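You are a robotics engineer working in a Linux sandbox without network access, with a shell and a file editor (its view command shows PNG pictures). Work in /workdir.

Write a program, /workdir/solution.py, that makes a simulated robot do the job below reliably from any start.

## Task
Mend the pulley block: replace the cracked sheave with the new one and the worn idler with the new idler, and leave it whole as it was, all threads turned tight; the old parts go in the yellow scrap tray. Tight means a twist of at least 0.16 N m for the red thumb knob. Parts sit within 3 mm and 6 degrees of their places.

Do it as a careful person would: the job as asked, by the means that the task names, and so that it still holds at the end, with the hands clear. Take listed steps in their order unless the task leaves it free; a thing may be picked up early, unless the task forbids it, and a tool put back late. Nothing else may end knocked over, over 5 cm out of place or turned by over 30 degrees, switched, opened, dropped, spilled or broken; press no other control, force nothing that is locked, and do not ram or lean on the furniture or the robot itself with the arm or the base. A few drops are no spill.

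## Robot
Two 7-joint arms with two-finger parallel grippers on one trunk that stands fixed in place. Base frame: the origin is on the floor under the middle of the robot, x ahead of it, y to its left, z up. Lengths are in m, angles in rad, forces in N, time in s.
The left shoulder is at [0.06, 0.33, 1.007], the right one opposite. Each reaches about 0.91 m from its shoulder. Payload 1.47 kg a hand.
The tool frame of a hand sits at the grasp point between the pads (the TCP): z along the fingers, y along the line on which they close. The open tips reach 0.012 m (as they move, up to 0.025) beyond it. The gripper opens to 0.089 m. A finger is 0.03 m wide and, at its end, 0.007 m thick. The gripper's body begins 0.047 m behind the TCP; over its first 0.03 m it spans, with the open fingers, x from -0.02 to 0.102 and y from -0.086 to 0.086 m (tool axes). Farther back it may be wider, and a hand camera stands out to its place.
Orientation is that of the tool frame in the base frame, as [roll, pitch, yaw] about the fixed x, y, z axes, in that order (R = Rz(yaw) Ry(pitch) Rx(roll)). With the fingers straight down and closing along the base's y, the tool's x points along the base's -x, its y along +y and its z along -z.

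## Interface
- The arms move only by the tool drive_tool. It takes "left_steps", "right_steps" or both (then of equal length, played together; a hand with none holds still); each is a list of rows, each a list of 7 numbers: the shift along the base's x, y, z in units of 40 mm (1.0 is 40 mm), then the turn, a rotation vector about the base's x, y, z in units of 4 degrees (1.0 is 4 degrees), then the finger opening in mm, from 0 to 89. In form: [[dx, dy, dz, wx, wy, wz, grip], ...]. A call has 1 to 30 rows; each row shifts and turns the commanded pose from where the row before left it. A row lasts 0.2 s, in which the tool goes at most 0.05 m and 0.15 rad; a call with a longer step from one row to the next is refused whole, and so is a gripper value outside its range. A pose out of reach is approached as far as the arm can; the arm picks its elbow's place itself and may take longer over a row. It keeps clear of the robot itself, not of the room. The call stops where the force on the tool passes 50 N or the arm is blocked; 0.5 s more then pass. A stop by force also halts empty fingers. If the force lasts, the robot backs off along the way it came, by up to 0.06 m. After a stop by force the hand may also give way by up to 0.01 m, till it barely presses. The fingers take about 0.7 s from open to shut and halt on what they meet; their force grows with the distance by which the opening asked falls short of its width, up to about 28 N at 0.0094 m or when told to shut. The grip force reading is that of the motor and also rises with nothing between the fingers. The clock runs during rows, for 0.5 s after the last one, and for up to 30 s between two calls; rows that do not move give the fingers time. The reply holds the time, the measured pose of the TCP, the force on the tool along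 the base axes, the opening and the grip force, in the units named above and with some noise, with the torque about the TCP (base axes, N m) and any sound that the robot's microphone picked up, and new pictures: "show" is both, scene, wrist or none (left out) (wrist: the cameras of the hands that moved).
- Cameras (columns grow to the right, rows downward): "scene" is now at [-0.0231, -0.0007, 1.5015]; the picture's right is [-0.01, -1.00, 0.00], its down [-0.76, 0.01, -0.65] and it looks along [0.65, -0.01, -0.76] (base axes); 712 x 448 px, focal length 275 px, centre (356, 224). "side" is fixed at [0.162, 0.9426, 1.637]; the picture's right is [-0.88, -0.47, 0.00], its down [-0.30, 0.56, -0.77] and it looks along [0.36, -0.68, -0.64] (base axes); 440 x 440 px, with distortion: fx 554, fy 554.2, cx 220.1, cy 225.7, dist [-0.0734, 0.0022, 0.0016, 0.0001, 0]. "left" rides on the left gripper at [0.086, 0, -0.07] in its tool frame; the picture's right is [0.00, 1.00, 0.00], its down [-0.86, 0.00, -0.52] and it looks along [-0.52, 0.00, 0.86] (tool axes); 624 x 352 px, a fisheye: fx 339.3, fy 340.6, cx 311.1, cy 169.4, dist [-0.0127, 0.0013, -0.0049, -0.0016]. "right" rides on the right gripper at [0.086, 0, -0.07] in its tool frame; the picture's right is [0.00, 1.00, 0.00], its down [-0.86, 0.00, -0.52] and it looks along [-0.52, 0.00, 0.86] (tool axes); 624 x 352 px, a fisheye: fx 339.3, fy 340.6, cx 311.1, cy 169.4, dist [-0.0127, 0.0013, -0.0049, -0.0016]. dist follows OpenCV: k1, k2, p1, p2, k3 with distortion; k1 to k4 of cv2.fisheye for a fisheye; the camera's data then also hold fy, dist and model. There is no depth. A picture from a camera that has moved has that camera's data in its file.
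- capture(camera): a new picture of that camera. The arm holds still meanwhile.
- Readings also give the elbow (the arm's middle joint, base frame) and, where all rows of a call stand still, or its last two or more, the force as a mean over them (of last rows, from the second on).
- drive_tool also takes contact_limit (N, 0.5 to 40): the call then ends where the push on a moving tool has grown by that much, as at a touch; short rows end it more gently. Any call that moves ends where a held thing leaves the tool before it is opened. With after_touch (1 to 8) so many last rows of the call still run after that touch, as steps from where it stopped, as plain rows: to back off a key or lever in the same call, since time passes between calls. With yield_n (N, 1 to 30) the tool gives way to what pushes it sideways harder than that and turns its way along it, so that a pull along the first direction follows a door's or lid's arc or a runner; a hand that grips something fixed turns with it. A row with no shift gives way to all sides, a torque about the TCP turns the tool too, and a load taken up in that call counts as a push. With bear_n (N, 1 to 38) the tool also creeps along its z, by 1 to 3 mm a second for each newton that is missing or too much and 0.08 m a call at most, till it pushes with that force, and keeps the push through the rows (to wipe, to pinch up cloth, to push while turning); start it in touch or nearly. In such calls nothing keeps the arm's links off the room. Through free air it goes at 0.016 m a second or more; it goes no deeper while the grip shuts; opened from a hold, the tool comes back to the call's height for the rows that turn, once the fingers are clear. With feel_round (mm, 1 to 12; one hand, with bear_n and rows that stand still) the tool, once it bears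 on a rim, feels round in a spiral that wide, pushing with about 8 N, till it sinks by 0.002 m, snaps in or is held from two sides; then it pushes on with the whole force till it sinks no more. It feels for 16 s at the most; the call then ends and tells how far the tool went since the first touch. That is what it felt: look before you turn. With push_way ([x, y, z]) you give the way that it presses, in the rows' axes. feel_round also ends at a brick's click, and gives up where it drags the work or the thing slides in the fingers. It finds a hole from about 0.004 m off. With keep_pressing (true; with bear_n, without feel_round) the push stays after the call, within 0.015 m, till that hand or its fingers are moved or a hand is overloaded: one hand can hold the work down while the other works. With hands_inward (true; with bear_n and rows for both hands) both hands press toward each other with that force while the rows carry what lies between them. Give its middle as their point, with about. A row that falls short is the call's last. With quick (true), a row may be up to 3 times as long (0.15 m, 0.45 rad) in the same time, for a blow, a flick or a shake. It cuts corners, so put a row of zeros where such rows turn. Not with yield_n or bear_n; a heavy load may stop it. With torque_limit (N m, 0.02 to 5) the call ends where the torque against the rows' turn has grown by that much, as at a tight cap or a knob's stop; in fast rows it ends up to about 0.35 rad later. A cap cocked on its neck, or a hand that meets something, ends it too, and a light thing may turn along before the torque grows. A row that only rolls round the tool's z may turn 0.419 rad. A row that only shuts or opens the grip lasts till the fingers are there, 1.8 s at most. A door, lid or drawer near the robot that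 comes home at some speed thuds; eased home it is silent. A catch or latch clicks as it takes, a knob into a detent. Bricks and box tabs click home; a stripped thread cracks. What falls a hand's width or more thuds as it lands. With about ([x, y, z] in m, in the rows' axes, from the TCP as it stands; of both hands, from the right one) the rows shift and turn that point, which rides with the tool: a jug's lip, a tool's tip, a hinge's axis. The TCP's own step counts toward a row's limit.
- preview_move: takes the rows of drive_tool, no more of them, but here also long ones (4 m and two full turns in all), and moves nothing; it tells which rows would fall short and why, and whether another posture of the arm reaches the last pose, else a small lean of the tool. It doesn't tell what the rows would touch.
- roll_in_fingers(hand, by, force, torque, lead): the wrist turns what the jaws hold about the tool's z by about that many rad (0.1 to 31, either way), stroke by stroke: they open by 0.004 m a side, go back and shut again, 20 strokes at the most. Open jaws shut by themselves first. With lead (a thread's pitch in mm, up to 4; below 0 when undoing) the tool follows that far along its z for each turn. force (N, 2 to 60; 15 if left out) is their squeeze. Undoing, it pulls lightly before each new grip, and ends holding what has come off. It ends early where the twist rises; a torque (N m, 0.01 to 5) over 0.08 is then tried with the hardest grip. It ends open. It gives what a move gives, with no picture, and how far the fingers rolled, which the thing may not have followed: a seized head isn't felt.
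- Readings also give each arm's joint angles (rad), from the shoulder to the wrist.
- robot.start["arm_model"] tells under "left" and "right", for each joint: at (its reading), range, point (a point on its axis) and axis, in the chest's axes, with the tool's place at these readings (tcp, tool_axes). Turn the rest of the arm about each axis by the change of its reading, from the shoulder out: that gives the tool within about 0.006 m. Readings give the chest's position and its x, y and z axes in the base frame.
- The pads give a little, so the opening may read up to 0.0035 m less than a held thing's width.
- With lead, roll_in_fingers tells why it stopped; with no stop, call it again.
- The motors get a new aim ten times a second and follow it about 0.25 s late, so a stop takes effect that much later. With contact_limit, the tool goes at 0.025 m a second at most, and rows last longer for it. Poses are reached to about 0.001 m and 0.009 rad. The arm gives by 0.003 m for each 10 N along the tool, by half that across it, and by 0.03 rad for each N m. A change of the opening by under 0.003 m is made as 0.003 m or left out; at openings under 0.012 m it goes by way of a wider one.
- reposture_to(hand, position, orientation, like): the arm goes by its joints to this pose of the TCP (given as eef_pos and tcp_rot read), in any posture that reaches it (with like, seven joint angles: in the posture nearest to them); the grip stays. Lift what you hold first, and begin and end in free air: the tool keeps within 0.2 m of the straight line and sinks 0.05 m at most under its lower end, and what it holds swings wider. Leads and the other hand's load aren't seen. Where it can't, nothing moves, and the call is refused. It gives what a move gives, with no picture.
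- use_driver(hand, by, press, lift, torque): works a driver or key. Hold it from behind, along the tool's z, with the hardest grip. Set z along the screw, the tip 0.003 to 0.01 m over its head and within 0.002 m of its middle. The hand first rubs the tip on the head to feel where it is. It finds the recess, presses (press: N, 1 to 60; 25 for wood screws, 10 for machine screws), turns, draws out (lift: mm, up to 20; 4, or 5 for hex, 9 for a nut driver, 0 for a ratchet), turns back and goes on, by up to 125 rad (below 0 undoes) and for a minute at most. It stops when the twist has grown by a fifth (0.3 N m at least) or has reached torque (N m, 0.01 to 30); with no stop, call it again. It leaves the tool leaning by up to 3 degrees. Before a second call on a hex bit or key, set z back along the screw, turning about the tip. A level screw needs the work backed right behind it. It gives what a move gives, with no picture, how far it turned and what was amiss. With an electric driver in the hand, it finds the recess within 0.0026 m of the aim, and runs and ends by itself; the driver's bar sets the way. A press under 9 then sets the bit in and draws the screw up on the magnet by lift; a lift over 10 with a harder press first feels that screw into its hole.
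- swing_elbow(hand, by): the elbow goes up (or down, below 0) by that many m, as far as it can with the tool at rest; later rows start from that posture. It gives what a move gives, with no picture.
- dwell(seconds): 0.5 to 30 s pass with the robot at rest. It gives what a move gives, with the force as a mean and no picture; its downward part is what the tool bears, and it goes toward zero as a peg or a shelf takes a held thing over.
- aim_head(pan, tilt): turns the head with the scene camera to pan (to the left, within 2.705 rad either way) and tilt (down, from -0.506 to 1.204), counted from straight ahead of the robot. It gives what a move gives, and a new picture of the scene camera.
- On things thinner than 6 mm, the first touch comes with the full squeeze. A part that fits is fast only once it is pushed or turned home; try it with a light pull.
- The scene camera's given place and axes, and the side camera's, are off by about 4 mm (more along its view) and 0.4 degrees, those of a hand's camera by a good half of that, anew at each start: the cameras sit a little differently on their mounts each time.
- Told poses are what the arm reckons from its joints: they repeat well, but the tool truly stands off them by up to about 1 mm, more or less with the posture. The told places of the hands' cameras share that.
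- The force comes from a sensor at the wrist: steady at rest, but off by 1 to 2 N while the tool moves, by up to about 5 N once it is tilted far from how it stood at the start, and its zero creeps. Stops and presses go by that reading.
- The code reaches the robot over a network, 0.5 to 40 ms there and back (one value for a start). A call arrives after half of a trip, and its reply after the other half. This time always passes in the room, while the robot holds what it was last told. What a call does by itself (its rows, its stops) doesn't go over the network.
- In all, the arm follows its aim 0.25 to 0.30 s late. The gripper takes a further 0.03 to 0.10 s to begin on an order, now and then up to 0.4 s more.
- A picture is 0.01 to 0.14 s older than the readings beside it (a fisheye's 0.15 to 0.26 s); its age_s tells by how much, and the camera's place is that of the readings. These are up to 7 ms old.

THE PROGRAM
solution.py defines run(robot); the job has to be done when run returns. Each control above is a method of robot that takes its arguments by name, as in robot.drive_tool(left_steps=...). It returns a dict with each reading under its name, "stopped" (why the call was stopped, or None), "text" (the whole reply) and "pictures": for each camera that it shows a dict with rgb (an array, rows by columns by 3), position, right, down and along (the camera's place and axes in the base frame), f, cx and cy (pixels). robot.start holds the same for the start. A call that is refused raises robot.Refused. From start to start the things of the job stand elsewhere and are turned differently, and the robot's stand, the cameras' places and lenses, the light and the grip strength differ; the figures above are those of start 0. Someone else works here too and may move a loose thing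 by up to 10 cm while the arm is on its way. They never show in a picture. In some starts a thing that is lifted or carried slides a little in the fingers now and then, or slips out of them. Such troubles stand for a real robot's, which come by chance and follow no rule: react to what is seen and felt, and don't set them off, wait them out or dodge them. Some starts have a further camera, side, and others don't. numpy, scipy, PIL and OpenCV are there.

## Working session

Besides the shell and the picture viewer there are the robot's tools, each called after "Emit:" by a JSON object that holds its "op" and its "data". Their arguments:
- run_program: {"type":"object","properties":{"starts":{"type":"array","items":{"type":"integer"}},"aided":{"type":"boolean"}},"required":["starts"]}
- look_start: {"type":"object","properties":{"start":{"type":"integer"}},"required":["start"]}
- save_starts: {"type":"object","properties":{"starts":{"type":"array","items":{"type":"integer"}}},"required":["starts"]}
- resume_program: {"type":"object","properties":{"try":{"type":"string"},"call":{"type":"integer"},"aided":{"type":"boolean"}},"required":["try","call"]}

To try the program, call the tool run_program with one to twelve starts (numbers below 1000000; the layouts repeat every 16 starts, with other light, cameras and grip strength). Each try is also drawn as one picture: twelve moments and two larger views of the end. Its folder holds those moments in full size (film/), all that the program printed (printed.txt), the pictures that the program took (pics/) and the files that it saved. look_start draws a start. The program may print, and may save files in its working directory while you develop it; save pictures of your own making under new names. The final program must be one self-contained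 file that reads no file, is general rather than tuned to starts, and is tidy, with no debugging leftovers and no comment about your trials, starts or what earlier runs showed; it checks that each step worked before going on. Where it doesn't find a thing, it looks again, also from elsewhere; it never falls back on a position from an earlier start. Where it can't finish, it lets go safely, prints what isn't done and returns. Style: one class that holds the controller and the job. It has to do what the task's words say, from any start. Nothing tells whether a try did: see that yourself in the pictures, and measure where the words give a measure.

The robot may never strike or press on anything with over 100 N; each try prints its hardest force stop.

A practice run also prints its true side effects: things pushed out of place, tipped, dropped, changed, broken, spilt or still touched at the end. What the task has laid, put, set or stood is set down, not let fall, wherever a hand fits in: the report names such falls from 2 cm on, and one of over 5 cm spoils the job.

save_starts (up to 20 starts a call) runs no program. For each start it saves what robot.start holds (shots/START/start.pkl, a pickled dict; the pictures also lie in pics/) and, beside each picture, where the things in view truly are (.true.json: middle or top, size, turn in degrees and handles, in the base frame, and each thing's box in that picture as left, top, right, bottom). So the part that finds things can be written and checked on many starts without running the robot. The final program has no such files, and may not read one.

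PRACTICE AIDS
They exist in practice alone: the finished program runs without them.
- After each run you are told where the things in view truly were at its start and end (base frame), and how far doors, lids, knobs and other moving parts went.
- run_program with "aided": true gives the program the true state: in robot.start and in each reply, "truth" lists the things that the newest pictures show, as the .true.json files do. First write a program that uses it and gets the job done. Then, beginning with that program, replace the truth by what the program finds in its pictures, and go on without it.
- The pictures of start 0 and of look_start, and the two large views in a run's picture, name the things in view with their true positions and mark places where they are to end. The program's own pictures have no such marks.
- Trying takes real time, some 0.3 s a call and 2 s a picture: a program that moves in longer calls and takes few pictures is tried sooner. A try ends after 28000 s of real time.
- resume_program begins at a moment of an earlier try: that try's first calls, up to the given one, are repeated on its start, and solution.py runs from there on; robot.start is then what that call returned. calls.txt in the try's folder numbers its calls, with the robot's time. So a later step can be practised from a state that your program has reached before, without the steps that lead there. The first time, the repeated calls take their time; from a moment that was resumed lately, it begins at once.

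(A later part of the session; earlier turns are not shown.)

```bash
cd /workdir; cat dev/p8_job.py dev/p4_plan.py
```

```text
    # ------------------------------------------------------------------ the job

    def transfer(self, part, goal):
        """Bring a part to the board, the tray or its pin, whatever happens on the way."""
        setbacks = 0
        for _ in range(12):
            try:
                self.attempt(part, goal)
            except Slipped:
                self.recover(part, goal)
            except self.troubles:
                setbacks += 1
                if setbacks == 3:
                    raise
                self.let_go()
                part.sure = False
            on_board = part.where == 'loose' and abs(part.pose[2] - self.plate[2]) < 0.002 and not self.tilt(part.pose)
            if part.sure and (on_board if goal == 'board' else part.where == goal):
                return
        raise Unfinished(f'the {part.kind} does not get to the {goal}')

    def attempt(self, part, goal):
        """Take a part one step nearer to its goal."""
        if goal == 'tray' and not self.tray.sure:
            self.search(self.tray, self.nearest_hand(self.tray.pose))
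            self.tray.sure = True
        if part.kind == 'knob' and part.where == 'pin':
            self.unscrew(part)
        elif not self.pick(part, goal):
            self.park(part)
        elif goal == 'tray':
            self.scrap(part)
        else:
            self.fit(part)

    def recover(self, part, goal):
        """Find a part that has slipped out of the fingers; over its pin, it is first felt for there."""
        hand = self.held.hand
        self.ungrip('loose')
        self.rise(hand, self.travel_height())
        part.sure, part.raised = False, 0.007
        if np.linalg.norm((part.pose - self.seat(part))[:2]) < 0.008:
            part.where = 'pin'
            return
        self.examine(part, self.search(part, hand))
        in_tray = self.gap('tray', self.tray.pose, self.pose_of(part)) < -0.008
        if goal == 'tray' and in_tray and self.plan_pick(part, goal) is None:
            part.where, part.spot = 'tray', self.own_axes(self.tray.pose, self.pose_of(part))

    def tell_wheels_apart(self, hand):
        """See which pin carries the large wheel."""
        self.travel(hand, self.plate, self.middle_yaw[hand])
        view = self.look(hand)
        self.follow_plate(view)
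        wheels = [part for part in self.parts if part.kind.endswith(('sheave', 'idler'))]
        scores = [sum(self.pinpoint(view, part.kind, self.on_plate(way * part.side, self.SEATS['sheave']))[1]
                      for part in wheels if part.where == 'pin') for way in (1, -1)]
        if scores[1] > scores[0]:
            for part in wheels:
                part.side = -part.side

    def named(self, *kinds):
        return [part for kind in kinds for part in self.parts if part.kind == kind]

    def mend(self):
        self.survey()
        main = self.nearest_hand(self.plate)
        self.calibrate(main, first=True)
        self.calibrate(self.HANDS[main == self.HANDS[0]], first=False)
        for part in self.named('new sheave', 'new idler'):
            self.examine(part, self.search(part, self.nearest_hand(part.pose)))
        for part in self.named('knob', 'bar'):
            self.transfer(part, 'board')
        self.tell_wheels_apart(self.busy)
        for part in self.named('spacer'):
            self.transfer(part, 'board')
        for part in self.named('old sheave', 'old idler'):
            self.transfer(part, 'tray')
            part.done = True
        for part in self.named('new sheave', 'new idler', 'spacer', 'bar', 'knob'):
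            self.transfer(part, 'pin')
            part.done = True

    def let_go(self):
        """Put down what is in hand: on its pin if it is there, else on a free bit of the board or right where it is."""
        if not self.held:
            return
        hand, part = self.held.hand, self.held.part
        pose = self.pose_of(part)
        on_pin = self.over_pin(pose) and pose[2] < self.plate[2] + self.PIN_TOP - 0.002
        try:
            if not on_pin:
                with suppress(*self.troubles):
                    self.rise(hand, self.travel_height())
                    return self.park(part)
            self.lower(hand, self.pose_of(part)[2] - self.plate[2] + 0.02, step=0.004)
        except Slipped:
            pass
        self.release('pin' if on_pin else 'loose')

    def work(self):
        try:
            self.mend()
            print('The pulley block is mended.')
        except self.troubles as reason:
            left = [part.kind for part in self.parts if not part.done] or ['everything']
            print(f'Stopped: {reason}. Not done: {", ".join(left)}.')
            with suppress(*self.troubles):
                self.let_go()
        for hand in self.HANDS:
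            with suppress(Slipped, *self.troubles):
                self.rest(hand)


def run(robot):
    PulleyMender(robot).work()
    # ------------------------------------------------------------------ planning

    def on_plate(self, side, height):
        """The pose of something on the pin at that side (0: the middle), that high over the board."""
        yaw = self.plate[5]
        along = side * self.PIN_OFFSET * np.array([-np.sin(yaw), np.cos(yaw)])
        return np.r_[self.plate[:2] + along, self.plate[2] + height, 0, 0, yaw]

    def seat(self, part):
        return self.on_plate(part.side, self.SEATS[part.kind.split()[-1]])

    def in_tray(self, spot):
        """The pose of something on the tray's floor at x + iy of the tray's axes."""
        offset = spot * np.exp(1j * self.tray.pose[5])
        return self.tray.pose + [offset.real, offset.imag, self.TRAY_FLOOR, 0, 0, 0]

    @staticmethod
    def tilt(pose):
        """Which way and by what angle a thing leans, as x + iy."""
        x, y, z = Rotation.from_euler('xyz', pose[3:]).apply([0, 0, 1])
        return np.arctan2(np.hypot(x, y), z) * np.exp(1j * np.arctan2(y, x))

    def lies(self, kind):
        """Tilt and height of the middle for each way in which a part can lie when it has fallen over."""
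        if kind == 'knob':
            return (0.86, 0.0135), (np.pi / 2, 0.0145), (np.pi, 0.0105)
        a, _, height, _ = self.KINDS[kind]
        tilts = () if kind in self.PERIODS else (0.8, 1.05, 1.3, np.pi / 2) if a > height else (np.pi / 2,)
        return [(tilt, a * np.sin(tilt) + height / 2 * np.cos(tilt)) for tilt in tilts]

    def toppled(self, part):
        return bool(self.lies(part.kind)) and abs(self.tilt(part.pose)) > self.TOPPLED

    def extra_height(self, part):
        """How much higher a part stands for being tilted."""
        return self.KINDS[part.kind][0] * min(abs(self.tilt(part.pose)), 1)

    def pose_of(self, part):
        """The level pose at which a part is to be gripped or avoided."""
        if part.where == 'pin':
            return np.r_[self.seat(part)[:5], self.plate[5] if part.kind == 'bar' else part.pose[5]]
        if part.where == 'tray':
            return self.in_tray(part.spot)
        if part.where == 'hand':
            hand = self.held.hand
            return np.r_[self.position(hand) + self.rotation(hand) @ self.held.offset, 0, 0,
                         self.yaw(hand) + self.held.turn]
        middle = self.middle_of(part.kind, part.pose)
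        foot = middle[2] - self.KINDS[part.kind][2] / 2
        if self.tilt(part.pose):
            foot = max(foot - 0.005 * self.toppled(part), self.plate[2])
        return np.r_[middle[:2], foot, 0, 0, part.pose[5]]

    @staticmethod
    def own_axes(pose, points):
        """Points as x + iy in the axes of a pose."""
        return (points[..., 0] - pose[0] + 1j * (points[..., 1] - pose[1])) * np.exp(-1j * pose[5])

    def gap(self, kind, pose, points):
        """Level distance of points from a thing, below 0 inside it."""
        a, b = self.KINDS[kind][:2]
        local = self.own_axes(pose, points)
        if a == b and kind != 'tray':
            return abs(local) - a
        x, y = abs(local.real) - a, abs(local.imag) - b
        return np.hypot(np.maximum(x, 0), np.maximum(y, 0)) + np.minimum(np.maximum(x, y), 0)

    def obstacles(self, but):
        """Kind and pose of all that stands about, but for one part."""
        things = [('plate', self.plate), ('keeper', self.on_plate(0, self.KINDS['plate'][2]))]
        for side in (1, -1):
            things += [('pin', self.on_plate(side, 0)), ('spacer', self.on_plate(side, self.KINDS['plate'][2]))]
        return things + [(part.kind, self.pose_of(part)) for part in self.parts if part is not but]

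    def opening_for(self, part, slack=0.013):
        return 2 * self.KINDS[part.kind][0] + slack

    def grip_offset(self, part, lean):
        """Where the middle of the part's underside lies in the tool's axes when it is gripped."""
        tip = np.array([-0.02 * lean, 0, self.finger_reach(2 * self.KINDS[part.kind][0])])
        up = np.array([np.sin(lean), 0, -np.cos(lean)])
        clear = 0.0035 if part.kind == 'knob' else 0.002
        return tip - up * (clear + (0.015 + tip[0]) * np.sin(lean))

    def hand_points(self, opening):
        """Points on the fingers and on the gripper's body, in the tool's axes."""
        tip = self.finger_reach(opening - 0.006)
        fingers = [[x, side * (opening / 2 + share * (0.007 + 0.25 * up)), tip - up] for x, side, share, up in
                   product(np.linspace(-0.015, 0.015, 4), (1, -1), (0, 1), (0, 0.008, 0.016, 0.027, 0.045))]
        wide = 0.064 + opening / 4
        body = [[x, y, -0.043] for x, y in product(np.linspace(-0.02, 0.102, 9), np.linspace(-wide, wide, 11))]
        back = [[-0.042, y, z] for y, z in product(np.linspace(-0.04, 0.04, 5), np.linspace(-0.2, -0.08, 7))]
        return np.array(fingers + body + back)

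    def hand_costs(self, hand, places, tools, opening, but=None):
        """How awkward each pose of the TCP is for reach and clearance; infinite if it cannot be taken."""
        above = np.c_[places[:, :2], np.full(len(places), self.travel_height())]
        reach = np.minimum(self.reach_left(hand, places, tools), self.reach_left(hand, above, tools))
        costs = np.where(reach > 0, 15 * np.maximum(0.03 - reach, 0), np.inf)
        points = places[:, None] + self.hand_points(opening) @ tools.transpose(0, 2, 1)
        for kind, other in self.obstacles(but) + [('board', np.r_[self.board[:2], self.plate[2], self.board[3:]])]:
            gaps = self.gap(kind, other, points)
            if kind == 'tray':
                gaps = abs(gaps + 0.002) - 0.002
            gaps = np.where(points[..., 2] < other[2] + self.KINDS[kind][2] + 0.0005, gaps, 1).min(1)
            costs += np.interp(gaps, [0.0005, 0.003, 0.012], [5, 0.9, 0], left=np.inf)
        return costs

    def stance_costs(self, hand, part, pose, yaws, lean, opening):
        """For each yaw, how awkward it is to hold the part at that pose. A hand that leans far must point outwards."""
        tools = self.attitude(yaws, lean)
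        places = pose[:3] - tools @ self.grip_offset(part, lean)
        outwards = np.angle(complex(*(pose[:2] - self.shoulder[hand][:2])))
        return (self.hand_costs(hand, places, tools, opening, but=part)
                + 40 * (lean > 0.5) * (1 + np.cos(yaws - outwards)) + 0.04 * abs(yaws - self.yaw(hand)))

    def yaws_for(self, hand, part=None, pose=None):
        """The yaws within the wrist's range at which the jaws fit the part."""
        step, first = np.radians(10), 0.0
        if part and part.kind in self.PERIODS and not self.toppled(part):
            step, first = np.pi if part.kind == 'bar' else np.pi / 5, pose[5] + np.pi / 2
        turns = np.arange(-2 * np.pi, 2 * np.pi, step) + self.wrap(first - self.middle_yaw[hand], step)
        return self.middle_yaw[hand] + turns[abs(turns) < 2.65]

    def tray_spots(self, part):
        """The places round the tray's middle that are free for an old wheel."""
        radius = self.KINDS[part.kind][0]
        spots = [self.in_tray(spot) for spot in 0.031 * np.exp(0.25j * np.pi * np.arange(8))]
        spots += [self.in_tray(spot) for spot in (0.07 - radius) * (1 + 1j) * 1j ** np.arange(4)]
        return [spot for spot in spots if all(self.gap(other.kind, self.pose_of(other), spot) > radius + 0.004
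                                              for other in self.parts if other.where == 'tray')]

    def best_delivery(self, hand, part, lean, turn, goal, shunned=()):
        """Cost, pose and yaw of the best way to the goal; turn is the part's yaw less the hand's."""
        if goal == 'board':
            spots = self.parking_spots(hand, part, lean, shunned)
        else:
            spots = [(0.0, pose) for pose in (self.tray_spots(part) if goal == 'tray' else [self.seat(part)])]
        best = (np.inf, None, None)
        for cost, pose in spots:
            if cost >= best[0]:
                break
            yaws = self.yaws_for(hand)
            if part.kind == 'bar':
                yaws = self.middle_yaw[hand] + self.wrap(np.array([pose[5] - turn]) - self.middle_yaw[hand])
            costs = cost + self.stance_costs(hand, part, pose, yaws, lean, self.opening_for(part))
            costs[abs(yaws - self.middle_yaw[hand]) > 2.7] = np.inf
            if goal == 'pin':
                costs += 0.15 * (1 + part.side * np.sin(yaws - pose[5]))
            if costs.min() < best[0]:
                best = (costs.min(), pose, yaws[costs.argmin()])
        return best

    def plan_pick(self, part, goal):
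        """Hand, lean, yaw and opening to take a part, and whether it can go straight on; None if it is hemmed in."""
        pose, tilt = self.pose_of(part), self.tilt(part.pose)
        openings = [self.opening_for(part, slack) for slack in (0.023, 0.013, 0.006)[not tilt:]]
        options = []
        for hand, lean, opening in product(self.HANDS, self.LEANS, openings):
            yaws = self.yaws_for(hand, part, pose)
            costs = self.stance_costs(hand, part, pose, yaws, lean, opening) + 2 * openings.index(opening)
            costs += 4 * lean + 0.2 * (hand != self.busy) + np.linalg.norm(pose[:2] - self.shoulder[hand][:2])
            askew = np.sin(abs(tilt)) * np.exp(1j * (np.angle(tilt) - yaws))
            costs += 10 * abs(askew.imag) + 10 * self.toppled(part) * np.maximum(askew.real, 0)
            yaw = yaws[costs.argmin()]
            options.append(SimpleNamespace(cost=costs.min(), hand=hand, lean=lean, yaw=yaw, opening=opening))
        best = None
        for plan in sorted(options, key=lambda option: option.cost):
            if plan.cost >= (best.cost if best else np.inf):
                break
            grip = (plan.hand, part, plan.lean, pose[5] - plan.yaw)
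            askew = self.toppled(part) or (goal == 'pin' and (tilt or (plan.lean and part.kind == 'knob')))
            onward = np.inf if askew or goal == 'board' else self.best_delivery(*grip, goal)[0]
            plan.direct = np.isfinite(onward)
            plan.cost += onward if plan.direct else 5 * (goal != 'board') + self.best_delivery(*grip, 'board')[0]
            if plan.cost < (best.cost if best else np.inf):
                best = plan
        return best

    def shove_paths(self, part):
        """Cost, direction and length of each push; a bar goes lengthwise, and what could roll goes along its axis."""
        pose, paths = self.pose_of(part), []
        a, b = self.KINDS[part.kind][:2]
        first = np.angle(self.tilt(part.pose)) if self.toppled(part) else pose[5] + np.pi / 2
        angles = first + np.arange(0, 6.2, np.pi if a < b or self.toppled(part) else np.pi / 8)
        for angle, length in product(angles, (0.02, 0.035, 0.05, 0.07, 0.095, 0.125, 0.16, 0.2)):
            path = complex(*pose[:2]) + np.exp(1j * angle) * np.linspace(0.01, length, 12)
            gaps, margins = self.room(part, path, pose[5])
            end = np.array([path[-1].real, path[-1].imag, self.travel_height()])
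            free = np.array([self.gap(*thing, end) for thing in self.obstacles(but=part)]) - a
            reach = self.reach_left(self.nearest_hand(end), end, self.attitude(0.0))
            lacking = np.r_[0.025 - free, -gaps.min(), -margins[-1] - 0.01, -reach - 0.03]
            paths.append((10 * length + 400 * np.maximum(lacking, 0).sum(), angle, length))
        return sorted(paths)

    def plan_shove(self, part):
        """Hand, lean, yaw, start and shift for pushing a part into the open."""
        best = SimpleNamespace(cost=np.inf)
        for cost, angle, length in self.shove_paths(part):
            if cost >= best.cost:
                break
            way = np.array([np.cos(angle), np.sin(angle), 0])
            behind = self.pose_of(part)[:3] - (self.KINDS[part.kind][1] + 0.021) * way
            shift = (length + 0.011) * way
            for hand, lean in product(self.HANDS, self.LEANS[::2]):
                yaws = self.yaws_for(hand)
                tools = self.attitude(yaws, lean)
                starts = behind - self.finger_reach(0) * tools[..., 2] + [0, 0, 0.003 + 0.015 * lean]
                costs = (cost + 4 * lean + np.cos(yaws - angle) ** 2 + self.hand_costs(hand, starts, tools, 0.0)
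                         + self.hand_costs(hand, starts + shift, tools, 0.0, but=part))
                index = costs.argmin()
                if costs[index] < best.cost:
                    best = SimpleNamespace(cost=costs[index], hand=hand, lean=lean, yaw=yaws[index],
                                           start=starts[index], shift=shift)
        if part.where == 'pin' or not np.isfinite(best.cost):
            raise Unfinished(f'no hand can get at the {part.kind}')
        return best

    def room(self, part, middles, yaw, shunned=()):
        """With a part's middle at each x + iy: its gaps to all other things, and to the board's edge."""
        a, b = self.KINDS[part.kind][:2]
        spine = middles[:, None] + 1j * np.exp(1j * yaw) * np.linspace(a - b, b - a, 1 if a == b else 9)
        spine = np.dstack([spine.real, spine.imag])
        gaps = [self.gap(kind, pose, spine).min(1) - a for kind, pose in [*self.obstacles(but=part), *shunned]]
        return np.array(gaps), (-self.gap('board', self.board, spine)).min(1) - a

    def parking_spots(self, hand, part, lean, shunned):
        """Roomy places on the board within reach, near where the part is to go, with their costs and the best first."""
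        grid = np.array([x + 1j * y for x, y in product(np.arange(-0.13, 0.11, 0.005), np.arange(-0.33, 0.34, 0.01))])
        grid = grid * np.exp(1j * self.board[5]) + complex(*self.board[:2])
        places = np.c_[grid.real, grid.imag, np.full(len(grid), self.travel_height())]
        home = self.tray.pose if part.kind.startswith('old') else self.seat(part)
        own, next_hand = (self.reach_left(arm, places, self.attitude(0.0)) for arm in (hand, self.nearest_hand(home)))
        bar = self.named('bar')[0]
        if part.kind == 'knob' and bar.where == 'pin' and not bar.done:
            shunned = [*shunned, *(('bar', pose) for _, pose in self.parking_spots(hand, bar, 0.0, ())[:1])]
        spots = []
        for turn in (0, np.pi / 2, -np.pi / 2, np.pi) if part.kind == 'bar' else (0,):
            yaw = self.board[5] + turn
            gaps, margin = self.room(part, grid, yaw, shunned)
            costs = (4 * np.linalg.norm(places[:, :2] - home[:2], axis=1) + 0.1 * abs(turn)
                     + 30 * np.maximum(0.04 - gaps, 0).sum(0) + 5 * (gaps.min(0) < 0.012)
                     + 30 * np.maximum(0.035 - margin, 0) + 5 * (margin < 0.006)
                     + 60 * np.maximum(0.005 - next_hand, 0) + 3 * (next_hand < 0.005) + 2 * (own < 0.008))
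            usable = (gaps.min(0) > 0.005) & (margin > -0.003) & (own > 0.008 - 0.15 * lean * (lean < 0.5))
            spots += [(costs[i], np.r_[places[i, :2], self.plate[2], 0, 0, yaw]) for i in np.flatnonzero(usable)]
        return sorted(spots, key=lambda spot: spot[0])[:400]

    def nearest_hand(self, pose):
        return min(self.HANDS, key=lambda hand: np.linalg.norm(pose[:2] - self.shoulder[hand][:2]))

    def within_reach(self, hand, place, height):
        """The nearest place that the upright hand can be over at that height."""
        place = np.r_[place[:2], height]
        while self.reach_left(hand, place, self.attitude(0.0)) < 0.008:
            place[:2] += 0.005 * (self.shoulder[hand] - place)[:2]
        return place
```

```bash
cd /workdir; cat dev/p5_look.py dev/dbg.py
```

```text
    # ------------------------------------------------------------------ looking

    def look(self, camera):
        picture = self.robot.capture(camera=camera)['pictures'][camera]
        return self.make_view(picture, camera if camera in self.HANDS else None)

    def overviews(self):
        """Pictures of the whole bench with the arms out of the way, from one side after another."""
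        for hand in self.HANDS:
            self.rest(hand)
        yield self.look('scene')
        for pan in (0.0, 0.5, -0.5):
            self.readings.update(self.robot.aim_head(pan=pan, tilt=0.85))
            yield self.look('scene')

    def survey(self):
        """Find the block, the board, the tray and the new wheels, and list the parts."""
        found = {}
        for view in self.overviews():
            plate = self.find_block(view)
            if plate is None:
                continue
            self.board = self.find_board(view, plate)
            plate[2] = self.board[2]
            self.plate = self.adjust([view], 'plate', plate, [0.02, 0.02, 0, 0, 0, 0.1], (5.0, 2.0))
            for kind in ('tray', 'new sheave', 'new idler'):
                found[kind] = self.bench_spots(view, kind)[:1] or found.get(kind)
            if all(found.values()):
                break
        if not found.get('tray'):
            raise Unfinished('the pulley block or the scrap tray is not to be seen')
        for kind, side in (('knob', 1), ('knob', -1), ('bar', 0), ('spacer', 1), ('spacer', -1), ('old sheave', 1),
                           ('old idler', -1), ('new sheave', 1), ('new idler', -1), ('tray', 0)):
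            loose = kind in found
            pose = (found[kind] or [self.board])[0] if loose else self.plate
            self.parts.append(SimpleNamespace(kind=kind, side=side, where='loose' if loose else 'pin', pose=pose.copy(),
                                              sure=not loose, raised=0.0, spot=0j, done=kind == 'tray'))
        self.tray = self.parts[-1]

    def bench_spots(self, view, kind):
        """Where an overview shows something like this, places on the board first."""
        spots = self.candidates(view, kind, self.board, 0.5)
        if kind == 'tray':
            spots = [self.scan([view], kind, spot, 0.04, 0.004, np.arange(-5, 5) * np.pi / 20) for spot in spots]
        return sorted(spots, key=lambda spot: max(self.gap('board', self.board, spot), 0))

    def calibrate(self, hand, first):
        """Measure the block from several sides, and with it the hand's camera."""
        views = []
        for turn, above, side in ((-2.5, 0.07, 0), (-1.3, -0.015, 1), (0.0, 0.03, 0), (1.3, -0.015, -1), (2.5, 0.0, 0)):
            place = self.within_reach(hand, self.on_plate(side, 0), self.travel_height() + above)
            self.travel(hand, place, self.middle_yaw[hand] + turn * self.wrist_sign[hand], above=above)
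            views.append(self.look(hand))
            if first and len(views) == 1:
                self.meet_block(hand, views[0])
        slack = [0.005, 0.005, 0.0002 if first else 0.0007, 0, 0, 0.03]
        plate = self.adjust(views, 'plate', self.plate, slack, (10.0, 6.0, 3.0), calibrate=True)
        plate = self.adjust(views, 'block', np.r_[plate[:2], self.plate[2], plate[3:]], slack, (3.0, 2.0, 1.5), True)
        if np.median([self.agreement(view, 'plate', plate[None]) for view in views]) < 0.45:
            raise Unfinished(f'the {hand} camera cannot make out the block')
        self.plate = np.r_[plate[:2], self.plate[2], plate[3:]]

    def meet_block(self, hand, view):
        """Correct the overview's places by a near look, and their height by touching the cover bar."""
        rough = self.plate
        plate = self.scan([view], 'plate', rough, 0.027, 0.003, np.arange(-2, 3) * 0.025, np.arange(-4, 5) * 0.005)
        self.plate = self.adjust([view], 'plate', plate, [0.01, 0.01, 0.01, 0, 0, 0.05], (5.0, 3.0, 1.5))
        if self.agreement(view, 'plate', self.plate[None])[0] < 0.4:
            raise Unfinished('the block is not where the overview showed it')
        bar_top = self.SEATS['bar'] + self.KINDS['bar'][2] + self.finger_reach(0)
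        self.set_jaws(hand, 0.0)
        self.go(hand, self.plate[:3] + [0, 0, bar_top + 0.018])
        if not self.lower(hand, 0.036):
            raise Unfinished('the cover bar cannot be felt')
        self.plate[2] = self.position(hand)[2] - bar_top
        self.rise(hand, self.travel_height())
        self.set_jaws(hand, 0.089)
        for pose in (self.board, *(part.pose for part in self.parts)):
            pose[:3] += (self.plate - rough)[:3]

    def follow_plate(self, view):
        """Measure the plate anew, as it may have shifted. Tells by how much."""
        plate = self.adjust([view], 'plate', self.plate, [0.001, 0.001, 0, 0, 0, 0.01], (5.0, 3.0, 1.5))
        score = self.agreement(view, 'plate', plate[None])[0]
        if score < 0.55:
            guesses = [self.plate] + (self.candidates(view, 'plate', self.plate, 0.12, 2) if score < 0.3 else [])
            other, other_score = max((self.pinpoint(view, 'plate', guess, 0.012, 0.08) for guess in guesses),
                                     key=lambda fit: fit[1])
            if other_score > score + 0.1:
                plate, score = other, other_score
        if score < 0.3:
            return 0.0
        plate[5] = self.plate[5] + self.wrap(plate[5] - self.plate[5], np.pi)
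        old, self.plate = self.plate, plate
        return np.linalg.norm((plate - old)[:2])

    def has_support(self, part, pose):
        """Whether something can lie level there: above the board only on the plate, below it only off its edge."""
        height = pose[2] - self.plate[2]
        if height > 0.007:
            return self.gap('plate', self.plate, pose) < 0.002
        return height > -0.007 or self.gap('board', self.board, pose) > self.KINDS[part.kind][0] - 0.012

    def could_be(self, view, part, pose):
        """Whether what the picture shows at a pose can be this part: in full view, of its colour, and no other."""
        kind = part.kind
        if self.edges(view, kind, pose[None])[3].mean() < (0.55 if kind == 'tray' else 0.75):
            return False
        top = self.top_of(kind, pose)[0]
        for other, other_pose in self.obstacles(but=part):
            if other == kind or other[:3] == kind[:3] == 'old':
                other_top = self.top_of(other, other_pose)[0]
                behind = view.place + (top - view.place) * (other_top - view.place)[2] / (top - view.place)[2]
                if np.linalg.norm(behind - other_top) < 0.014:
                    return False
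        return self.has_its_colour(view, kind, pose)

    def locate(self, view, part, radius=0.13):
        """The pose of a loose part as a hand's camera shows it, or None."""
        kind = part.kind

        def fits():
            yield self.pinpoint(view, kind, part.pose, 0.004, 0.63 if kind == 'knob' else 0.05)
            near_misses = []
            for level in (0, self.KINDS['plate'][2], -self.BOARD_THICKNESS)[:1 if kind == 'tray' else 3]:
                for spot in self.candidates(view, kind, np.r_[part.pose[:2], self.plate[2] + level], radius, 4):
                    pose, score = self.pinpoint(view, kind, spot, 0.002, 0.05)
                    if self.has_support(part, pose):
                        yield pose, score
                    if kind != 'tray' and self.could_be(view, part, pose):
                        near_misses.append((pose, score))
            for pose, _ in sorted(near_misses, key=lambda fit: -fit[1])[:3]:
                pose, score = self.free_fit([view], kind, pose)
                yield pose, score - 0.07
            if self.lies(kind):
                for spot in self.candidates(view, kind, np.r_[part.pose[:2], self.plate[2]], radius, 4, fallen=True):
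                    pose, score = self.toppled_fit([view], kind, self.top_of(kind, spot)[0])
                    yield pose, score - 0.07

        best, best_score = None, 0.45
        for pose, score in fits():
            if score > best_score and self.could_be(view, part, pose):
                best, best_score = pose, score
                if score > (0.52 if kind == 'tray' or self.toppled(part) else 0.68):
                    break
        if best is not None and kind in self.PERIODS and not best[3:5].any():
            best[5] = part.pose[5] + self.wrap(best[5] - part.pose[5], self.PERIODS[kind])
        return best

    def note(self, part, pose):
        """Record where a loose part lies. Tells whether that is clearly not where it was thought to be."""
        axes = Rotation.from_euler('xyz', [part.pose[3:], pose[3:]]).apply([0, 0, 1])
        change, part.pose = pose - part.pose, pose
        turned = abs(change[5]) * self.KINDS[part.kind][1] * (part.kind in self.PERIODS and not self.toppled(part))
        moved = max(np.linalg.norm(change[:3]), 0.5 * turned, 0.03 * np.linalg.norm(axes[1] - axes[0])) > 0.008
        part.sure &= not moved
        return moved

    def follow_parts(self, view, but):
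        """Update the loose parts that a picture shows to have moved. Tells whether there were any."""
        moved = False
        for part in self.parts:
            if part is not but and part.where == 'loose' and part.kind != 'tray':
                near = np.linalg.norm(part.pose[:2] - view.place[:2]) < 0.22
                if near and self.edges(view, part.kind, part.pose[None])[3].mean() > 0.75:
                    pose = self.locate(view, part)
                    if pose is not None and np.linalg.norm((pose - part.pose)[:2]) > 0.018:
                        moved |= self.note(part, pose)
        return moved

    def examine(self, part, view):
        """Add a look from the other side, which shows how high a loose part lies and how it is tilted."""
        hand = view.hand
        yaw = self.yaw(hand) - np.copysign(2.4, self.yaw(hand) - self.middle_yaw[hand])
        self.travel(hand, self.within_reach(hand, part.pose, self.travel_height()), yaw)
        views = [view, self.look(hand)]
        pose, score = self.free_fit(views, part.kind, part.pose)
        if self.lies(part.kind) and score < 0.75:
            fallen = self.toppled_fit(views, part.kind, self.middle_of(part.kind, part.pose))
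            pose, score = max((pose, score), fallen, key=lambda fit: fit[1])
        part.sure = True
        if score < 0.4:
            return
        part.pose = pose
        if abs(self.tilt(part.pose)) < 0.003 / self.KINDS[part.kind][1]:
            levels = np.array([self.floor_under(pose), self.plate[2], pose[2]])
            level = levels[abs(levels - pose[2]) < 0.004][0]
            part.pose = self.adjust(views, part.kind, np.r_[pose[:2], level, 0, 0, pose[5]],
                                    [0.003, 0.003, 0, 0, 0, 0.1 * (part.kind in self.PERIODS)])

    def search(self, part, hand):
        """Look for a missing thing: from higher up and other sides, then all over the board. Gives the view."""
        def places():
            yield part.pose
            if self.KINDS[part.kind][3]:
                yield from self.bench_spots(next(self.overviews()), part.kind)[:3]
            for along, across in product((0.0, 0.15, -0.15, 0.3, -0.3), (-0.1, 0.05)):
                shift = complex(across, along) * np.exp(1j * self.board[5])
                yield self.board + [shift.real, shift.imag, 0, 0, 0, 0]

        for index, place in enumerate(places()):
            hand = self.nearest_hand(place) if index else hand
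            part.pose, part.sure = np.r_[place[:2], self.plate[2], 0, 0, part.pose[5]], False
            for turn in (0.0, 1.6, -1.6)[:3 if index == 0 else 2 if index < 4 else 1]:
                over = self.within_reach(hand, place, self.travel_height() + 0.04)
                self.jaws[hand] = 0.089
                self.travel(hand, over, self.middle_yaw[hand] + turn, above=0.04)
                view = self.look(hand)
                pose = self.locate(view, part, 0.16)
                if pose is not None:
                    part.pose = pose
                    return view
        raise Unfinished(f'the {part.kind} is not to be found')

    def refit_held(self, view, changes, margin):
        """Take the change of the held part's pose that the picture likes best, if it is better by a margin."""
        held = self.held
        guess = self.pose_of(held.part)
        scores = self.agreement(view, held.part.kind, guess + np.r_[np.zeros((1, 6)), changes])
        if scores.max() > max(scores[0] + margin, 0.35):
            change = changes[scores.argmax() - 1]
            held.offset = held.offset + change[:3] @ view.tool
            held.turn += change[5]

    def measure_grip(self, view):
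        """Measure where along the pads the gripped part lies while it still rests."""
        kind = self.held.part.kind
        across = np.arange(-6, 7) * 0.00025 if kind == 'knob' else [0.0]
        turns = {'knob': np.arange(-10, 11) * 0.04, 'bar': np.arange(-20, 21) * 0.002}.get(kind, [0.0])
        grid = np.array(list(product(np.arange(-20, 21) * 0.00025, across, turns)))
        shifts = (grid[:, 0] + 1j * grid[:, 1]) * np.exp(1j * self.yaw(view.hand))
        self.refit_held(view, np.c_[shifts.real, shifts.imag, np.zeros((len(grid), 3)), grid[:, 2]], 0.0)

    def measure_slide(self, view):
        """Measure how far the lifted part has slid down between the fingers."""
        drops = np.arange(-0.005, self.KINDS[self.held.part.kind][2], 0.0005)
        self.refit_held(view, np.outer(drops, [0, 0, -1, 0, 0, 0]), 0.15)


# ---------------- development logging (not part of the final program)
import pickle, traceback, functools
np.set_printoptions(precision=1, suppress=True, linewidth=200)
TN={'knob':'red thumb knob','spacer':'brass spacer','bar':'cover bar','tray':'yellow scrap tray','old sheave':'cracked sheave','old idler':'worn idler','plate':'pulley bracket'}
LOG=open('log.txt','w',buffering=1)
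def L(*a): print(*a,file=LOG)
class Spy:
    def __init__(s,r): s.r=r; s.start=r.start; s.Refused=r.Refused; s.n=0; s.truth=r.start.get('truth')
    def __getattr__(s,name):
        def f(**k):
            rep=getattr(s.r,name)(**k); s.n+=1
            if rep.get('truth'): s.truth=rep['truth']
            if name=='drive_tool':
                h='left' if 'left_steps' in k else 'right'; rows=np.array(k[h+'_steps']); t=rows.sum(0)
                ex=' | '.join(l for l in rep['text'].split('\n') if not l.startswith(('left_','right_','time','chest','head','left joints','right joints')))
                L(f"    #{s.n} t{rep['time']:.0f} {h[0]} n{len(rows)} d{t[:3]*40} w{t[5]*4:.0f} g{rows[-1,6]:.0f}",*[f'{a[:3]}={b}' for a,b in k.items() if 'steps' not in a],'->',np.array(rep[h+'_eef_pos'])*1e3,'F',np.array(rep[h+'_force']),'Tz',rep[h+'_ft_torque'][2],'W%.1f'%(rep[h+'_grip_width']*1e3),'J',np.array(rep[h+'_joint angles'])[[0,1,2,6]],ex[:110])
            return rep
        return f
class Dbg(PulleyMender):
    def look(s,cam):
        rep=s.robot.capture(camera=cam); pic=rep['pictures'][cam]
        d={k:v for k,v in s.readings.items() if k not in('pictures','arm_model')}; d['truth']=rep.get('truth')
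        d['pic']={k:v for k,v in pic.items() if k!='rgb'}; d['png']=cv2.imencode('.png',pic['rgb'])[1]
        d['state']={k:v for k,v in vars(s).items() if k not in('robot','readings','troubles')}; d['stack']=[f.name for f in traceback.extract_stack()[-5:-1] if f.name!='w']
        pickle.dump(d,open(f'snap_{s.robot.n:04d}.pkl','wb')); L(f'    #{s.robot.n} look',cam,d['stack'][-1])
        return s.make_view(pic,cam if cam in s.HANDS else None)
    def err(s,kind,pose):
        ts=[t for t in s.robot.truth or [] if t['name']==TN.get(kind,kind)]
        if pose is None: return 'None'
        if not ts: return f'{kind} at {pose[:3]*1e3} rpy{np.degrees(pose[3:])}'
        t=min(ts,key=lambda t:np.linalg.norm(np.array(t['centre'])-pose[:3]))
        return f"{kind} at {pose[:3]*1e3} rpy{np.degrees(pose[3:])} ERR {(pose[:3]-np.r_[t['centre'][:2],t['foot_top_z'][0]])*1e3} tyaw {t['yaw']+90} tilt {t['tilt']}"
def wrap(name,after=None,before=True):
    g=getattr(PulleyMender,name)
    def w(s,*a,**k):
        args=[getattr(x,'kind',None) or (x if isinstance(x,(str,bool)) else '') for x in a]
        if before: L(('== ' if name=='transfer' else '  ')+name,*args,f"t{s.readings['time']:.0f}")
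        try: r=g(s,*a,**k)
        except Exception as e: L('  !!',name,repr(e)); raise
        if after: L('  >',name,after(s,r,*a))
        return r
    setattr(Dbg,name,w)
for n in 'transfer pick park scrap fit unscrew screw_down recover search lift_off release shove'.split(): wrap(n)
wrap('survey',lambda s,r:[s.err('plate',s.plate),]+[s.err(p.kind,p.pose) for p in s.parts[-3:]])
wrap('calibrate',lambda s,r,h:(s.err('plate',s.plate),s.lens[h]*1e3))
wrap('meet_block',lambda s,r,*a:s.err('plate',s.plate))
wrap('follow_plate',lambda s,r,v:s.err('plate',s.plate)+' score %.2f'%s.agreement(v,'plate',s.plate[None])[0],False)
wrap('examine',lambda s,r,p,v:s.err(p.kind,p.pose)+f' sure {p.sure}',False)
wrap('probe',lambda s,r,h,t,o,*d:f'off {o*1e3:.1f} miss {(s.position(h)-t)[:2]*1e3} sunk {r and round(r*1e3,1)} F {s.force(h)}',False)
wrap('tighten',lambda s,r,k:f'{r} Tz {s.twist(s.held.hand)} zero {s.held.free_twist} raised {k.raised*1e3:.1f}',False)
wrap('unfold',lambda s,r,h,y:np.round(s.joints(h),2).tolist())
wrap('locate',lambda s,r,v,p,*a:p.kind+' None' if r is None else s.err(p.kind,r)+' score %.2f'%s.agreement(v,p.kind,r[None])[0],False)
for n in ('measure_grip','measure_slide'): wrap(n,lambda s,r,v:s.err(s.held.part.kind,s.pose_of(s.held.part))+' score %.2f'%s.agreement(v,s.held.part.kind,s.pose_of(s.held.part)[None])[0]+f' off {s.held.offset*1e3}',False)
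wrap('plan_pick',lambda s,r,*a:r and f'{r.hand} lean {r.lean} yaw {np.degrees(r.yaw):.0f} open {r.opening} cost {r.cost:.2f} direct {r.direct}',False)
wrap('plan_shove',lambda s,r,*a:vars(r),False)
wrap('carry',lambda s,r,p,y:f'{(p-s.plate)[:2]*1e3} turn {np.degrees(p[5]):.0f} yaw {np.degrees(y):.0f} lean {s.held.lean}',False)
for n in 'thread_on start_knob holds_on_thread set_down close_in'.split(): wrap(n,lambda s,r,*a:r,False)
def run(robot):
    m=Dbg(Spy(robot))
    try: m.work()
    except Exception: L(traceback.format_exc()); print(traceback.format_exc()[-600:])
    L('END t',m.readings['time'])
```

```bash
cd /workdir; grep -n 'unscrew' runs/025_start32/log.txt; awk '/unscrew/{c++} c==2' runs/025_start32/log.txt | head -70 | cut -c1-200
```

```text
75:  unscrew knob t77
171:  unscrew knob t195
  unscrew knob t195
    #135 t198 l n11 d[0. 0. 0.] w-254 g47 -> [616.1 230.9 901. ] F [-0.2  0.1  0.8] Tz -0.01 W47.6 J [ 0.5  0.4 -0.4 -1.9] 
    #136 t200 l n9 d[   3.  -208.2   -1. ] w-38 g47 -> [619.2  23.2 899.1] F [-0.2 -0.4 -0.1] Tz 0.0 W47.6 J [ 0.6  0.7 -0.2 -2.2] 
    #137 look left over_knob
  > follow_plate plate at [619.6  70.7 772. ] rpy[0. 0. 0.] score 0.79
    #138 t202 l n4 d[  0.1   1.5 -11.9] w-11 g47 -> [619.1  25.  887.2] F [ 0.  -0.1  0.3] Tz 0.0 W47.6 J [ 0.6  0.7 -0.2 -2.4] 
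    #139 t204 l n5 d[  0.   0. -23.] w0 g47 con=4.0 -> [619.1  24.  864.1] F [ 0.1 -0.1  0.4] Tz -0.01 W47.6 J [ 0.6  0.7 -0.2 -2.4] 
    #140 t204 l n2 d[ 0.2  0.7 -0.9] w0 g47 -> [619.9  25.  863.3] F [ 0.  -0.1  0.3] Tz -0.01 W47.6 J [ 0.6  0.7 -0.2 -2.4] 
    #141 t205 l n1 d[-0.6 -0.3  0. ] w0 g47 -> [618.9  24.9 863.6] F [ 0.  -0.2  0.1] Tz -0.01 W47.6 J [ 0.6  0.7 -0.2 -2.4] 
    #142 t206 l n1 d[0. 0. 0.] w0 g0 -> [619.6  22.6 864.1] F [ 2.1 -3.3  0.4] Tz 0.04 W32.8 J [ 0.6  0.7 -0.2 -2.4] 
    #143 t209 l n13 d[-1.1  0.8  1. ] w288 g0 -> [619.2  23.1 864.5] F [ 7.  -6.1 -0.4] Tz -0.04 W32.8 J [ 1.1  0.9 -1.   2.3] 
    #144 t211 l n3 d[0.  0.  3.5] w0 g0 -> [618.5  22.8 864.7] F [ 5.8 -5.7 -3.8] Tz 0.01 W32.8 J [ 1.2  0.9 -1.   2.3] 
  > holds_on_thread True
    #145 t212 l n1 d[0. 0. 0.] w0 g45 -> [618.6  22.7 864.7] F [ 0.2 -0.4  0. ] Tz -0.01 W44.7 J [ 1.1  0.9 -1.   2.3] 
    #146 t215 l n13 d[0. 0. 0.] w-288 g45 -> [617.9  25.3 868.3] F [-0.1 -0.2  0.6] Tz -0.01 W44.7 J [ 0.6  0.7 -0.2 -2.4] 
    #147 t216 l n2 d[ 1.4 -0.6 -4.1] w0 g45 -> [619.1  25.4 863.9] F [-0.1 -0.4  0.4] Tz -0.02 W44.7 J [ 0.6  0.7 -0.2 -2.4] 
    #148 t217 l n1 d[ 0.2 -0.7  0. ] w0 g45 -> [619.3  24.3 863.9] F [ 0.3 -0.3  0.5] Tz -0.01 W44.7 J [ 0.6  0.7 -0.2 -2.4] 
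    #149 t218 l n1 d[0. 0. 0.] w0 g0 -> [619.8  22.9 864.1] F [ 2.4 -3.   0.6] Tz 0.0 W32.5 J [ 0.6  0.7 -0.2 -2.4] 
    #150 t221 l n13 d[-0.9  0.4  1. ] w288 g0 -> [619.3  21.8 865.1] F [ 3.7 -5.  -0.9] Tz -0.03 W32.5 J [ 1.1  1.  -1.   2.3] 
    #151 t222 l n3 d[0.  0.  3.5] w0 g0 -> [619.1  21.8 865.1] F [ 6.  -6.5 -7.1] Tz -0.02 W32.5 J [ 1.1  1.  -1.   2.3] 
  > holds_on_thread True
    #152 t224 l n1 d[0. 0. 0.] w0 g45 -> [619.1  21.8 865.1] F [-0.1 -0.4  0.2] Tz -0.01 W44.7 J [ 1.1  1.  -1.   2.3] 
    #153 t227 l n13 d[0. 0. 0.] w-288 g45 -> [618.4  24.6 869.1] F [-0.1 -0.2  0.2] Tz -0.01 W44.7 J [ 0.6  0.7 -0.2 -2.4] 
    #154 t228 l n2 d[ 0.9  0.1 -3.9] w0 g45 -> [619.6  24.9 864.6] F [ 0.  -0.1  0.2] Tz -0.01 W44.7 J [ 0.6  0.7 -0.2 -2.4] 
    #155 t229 l n1 d[0. 0. 0.] w0 g0 -> [620.2  22.8 864.9] F [ 2.6 -3.   0.3] Tz -0.01 W32.5 J [ 0.6  0.7 -0.2 -2.4] 
    #156 t232 l n13 d[-1.3  0.1  1. ] w288 g0 -> [619.6  21.2 866. ] F [ 4.2 -6.6 -1.5] Tz -0.03 W32.5 J [ 1.2  1.  -1.   2.3] 
    #157 t234 l n3 d[0.  0.  3.5] w0 g0 -> [618.5  21.6 866. ] F [ 4.4 -6.4 -7.2] Tz 0.02 W32.5 J [ 1.2  1.  -1.   2.3] 
  > holds_on_thread True
    #158 t235 l n1 d[0. 0. 0.] w0 g45 -> [618.5  21.6 866. ] F [ 0.  -0.3  0.4] Tz -0.01 W44.7 J [ 1.2  1.  -1.   2.3] 
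    #159 t238 l n13 d[0. 0. 0.] w-288 g45 -> [618.3  24.7 869.9] F [-0.1 -0.5  0.1] Tz -0.01 W44.7 J [ 0.6  0.7 -0.2 -2.4] 
    #160 t239 l n2 d[ 1.  -0.  -3.7] w1 g45 -> [619.5  25.2 866.5] F [-0.2  0.   0.4] Tz 0.0 W44.7 J [ 0.6  0.7 -0.2 -2.4] 
    #161 t240 l n1 d[0. 0. 0.] w0 g0 -> [620.1  23.4 866.3] F [ 2.6 -3.4  0.4] Tz 0.0 W32.5 J [ 0.6  0.7 -0.2 -2.4] 
    #162 t243 l n13 d[-0.7 -0.2  1. ] w288 g0 -> [619.1  20.7 867.3] F [ 2.5 -6.  -2. ] Tz -0.03 W32.5 J [ 1.1  1.  -1.   2.3] 
    #163 t245 l n3 d[0.  0.  3.5] w0 g0 -> [619.   20.7 867.3] F [ 6.7 -7.3 -6.9] Tz -0.05 W32.5 J [ 1.1  1.  -1.   2.3] 
  > holds_on_thread True
    #164 t246 l n1 d[0. 0. 0.] w0 g45 -> [619.1  20.6 867.4] F [-0.2 -0.4  0.2] Tz -0.01 W44.7 J [ 1.1  1.  -1.   2.3] 
    #165 t249 l n13 d[0. 0. 0.] w-288 g45 -> [619.1  25.3 871.2] F [-0.3 -0.2  0.4] Tz -0.01 W44.7 J [ 0.6  0.7 -0.2 -2.4] 
    #166 t250 l n2 d[ 0.2 -0.6 -4. ] w0 g45 -> [618.4  24.5 866.9] F [ 0.2 -0.3  0.3] Tz 0.0 W44.7 J [ 0.6  0.7 -0.2 -2.4] 
    #167 t251 l n1 d[0.9 0.2 0. ] w0 g45 -> [619.5  25.  866.9] F [-0.6 -0.5  0.1] Tz -0.01 W44.7 J [ 0.6  0.7 -0.2 -2.4] 
    #168 t252 l n1 d[0. 0. 0.] w0 g0 -> [619.9  23.5 867.2] F [ 1.  -2.3  0.4] Tz 0.01 W32.5 J [ 0.6  0.7 -0.2 -2.4] 
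    #169 t255 l n13 d[-0.4 -0.1  1. ] w288 g0 -> [619.1  20.8 868.2] F [ 0.1 -4.3 -1. ] Tz -0.03 W32.5 J [ 1.2  1.  -1.1  2.3] 
    #170 t256 l n3 d[0.  0.  3.5] w0 g0 -> [619.1  20.8 868.2] F [ 3.5 -6.4 -5.8] Tz -0.01 W32.5 J [ 1.2  1.  -1.1  2.3] 
  > holds_on_thread True
    #171 t258 l n1 d[0. 0. 0.] w0 g45 -> [619.1  20.7 868.3] F [-0.2  0.1  0.2] Tz -0.01 W44.7 J [ 1.2  1.  -1.   2.3] 
    #172 t261 l n13 d[0. 0. 0.] w-288 g45 -> [619.8  24.7 872. ] F [-0.2 -0.3 -0.2] Tz -0.01 W44.7 J [ 0.6  0.7 -0.2 -2.4] 
    #173 t262 l n2 d[-0.5 -0.  -3.8] w0 g45 -> [618.8  24.1 867.8] F [-0.1 -0.1  0.3] Tz -0.01 W44.7 J [ 0.7  0.7 -0.2 -2.4] 
    #174 t263 l n1 d[0.5 0.6 0. ] w0 g45 -> [619.7  25.5 867.6] F [-0.1 -0.4  0.2] Tz -0.01 W44.7 J [ 0.7  0.7 -0.2 -2.4] 
    #175 t264 l n1 d[-0.4 -0.8  0. ] w0 g45 -> [618.6  24.1 867.7] F [-0.3 -0.5  0.2] Tz -0.01 W44.7 J [ 0.7  0.7 -0.2 -2.4] 
    #176 t264 l n1 d[0.7 0.6 0. ] w0 g45 -> [619.9  24.1 867.8] F [-0.3 -0.5  0. ] Tz -0.01 W44.7 J [ 0.7  0.7 -0.2 -2.4] 
    #177 t265 l n1 d[-0.6  0.6  0. ] w0 g45 -> [619.7  25.4 867.6] F [ 0.1 -0.2  0.4] Tz -0.01 W44.7 J [ 0.7  0.7 -0.2 -2.4] 
    #178 t266 l n1 d[-0.4 -0.7  0. ] w0 g45 -> [618.9  24.4 867.9] F [-0.1 -0.2  0.2] Tz -0.01 W44.7 J [ 0.7  0.7 -0.2 -2.4] 
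    #179 t267 l n1 d[0. 0. 0.] w0 g0 -> [619.1  23.3 867.6] F [ 1.5 -2.6  0.1] Tz -0.02 W32.5 J [ 0.7  0.7 -0.2 -2.4] 
    #180 t270 l n13 d[-0.1  0.8  1. ] w288 g0 -> [618.5  21.4 868.9] F [ 2.5 -5.8 -1.7] Tz -0.05 W32.5 J [ 1.2  1.  -1.1  2.3] 
    #181 t271 l n3 d[0.  0.  3.5] w0 g0 -> [618.5  21.4 868.9] F [ 4.3 -6.6 -7.1] Tz -0.04 W32.5 J [ 1.2  1.  -1.1  2.3] 
  > holds_on_thread True
    #182 t273 l n1 d[0. 0. 0.] w0 g45 -> [618.5  21.5 868.9] F [-0.1  0.2  0.4] Tz -0.01 W44.7 J [ 1.2  1.  -1.1  2.3] 
    #183 t276 l n13 d[0. 0. 0.] w-288 g45 -> [619.1  25.1 873.1] F [-0.1 -0.2  0. ] Tz -0.01 W44.7 J [ 0.7  0.7 -0.2 -2.4] 
    #184 t277 l n2 d[ 0.2 -0.4 -3.9] w0 g45 -> [618.8  25.2 868.6] F [-0.2  0.   0.2] Tz -0.01 W44.7 J [ 0.7  0.7 -0.2 -2.4] 
    #185 t278 l n1 d[ 0.5 -0.5  0. ] w0 g45 -> [618.8  24.8 869. ] F [-0.3  0.1  0.6] Tz -0.01 W44.7 J [ 0.7  0.7 -0.2 -2.4] 
    #186 t279 l n1 d[0. 0. 0.] w0 g0 -> [619.9  23.8 869.4] F [ 1.  -2.5  1.5] Tz 0.0 W32.5 J [ 0.7  0.7 -0.2 -2.4] 
    #187 t282 l n13 d[-0.1 -0.3  1. ] w288 g0 -> [619.1  20.5 870.2] F [ 0.3 -5.3 -0.3] Tz -0.03 W32.5 J [ 1.1  1.  -1.1  2.3] 
    #188 t283 l n3 d[0.  0.  3.5] w0 g0 -> [619.1  20.5 870.2] F [ 1.8 -5.1 -4.7] Tz -0.03 W32.5 J [ 1.1  1.  -1.1  2.3] 
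  > holds_on_thread True
    #189 t284 l n1 d[0. 0. 0.] w0 g45 -> [619.2  20.5 870.3] F [-0.4 -0.1  0.3] Tz -0.02 W44.7 J [ 1.1  1.  -1.1  2.3] 
    #190 t288 l n13 d[0. 0. 0.] w-289 g45 -> [619.5  23.6 873.8] F [-0.4 -0.2  0.2] Tz -0.02 W44.7 J [ 0.7  0.7 -0.2 -2.4] 
    #191 t289 l n2 d[-0.2  1.1 -3.6] w0 g45 -> [619.4  25.5 870.2] F [ 0.  -0.1  0.2] Tz -0.01 W44.7 J [ 0.7  0.7 -0.2 -2.4] 
    #192 t290 l n1 d[-0.1 -0.8  0. ] w0 g45 -> [619.4  24.3 870.3] F [-0.2  0.   0.3] Tz -0.01 W44.7 J [ 0.7  0.7 -0.2 -2.4] 
    #193 t291 l n1 d[0. 0. 0.] w0 g0 -> [619.7  23.5 870.5] F [ 0.6 -2.5  2. ] Tz 0.01 W32.8 J [ 0.7  0.7 -0.2 -2.4] 
    #194 t294 l n13 d[-0.3  0.1  1. ] w288 g0 -> [618.8  21.3 871.3] F [ 1.4 -5.1 -0.3] Tz -0.02 W32.8 J [ 1.2  1.  -1.1  2.3] 
    #195 t295 l n3 d[0.  0.  3.5] w0 g0 -> [618.6  21.8 873.5] F [ 2.8 -5.2 -1. ] Tz -0.02 W32.8 J [ 1.2  1.  -1.1  2.3] 
```

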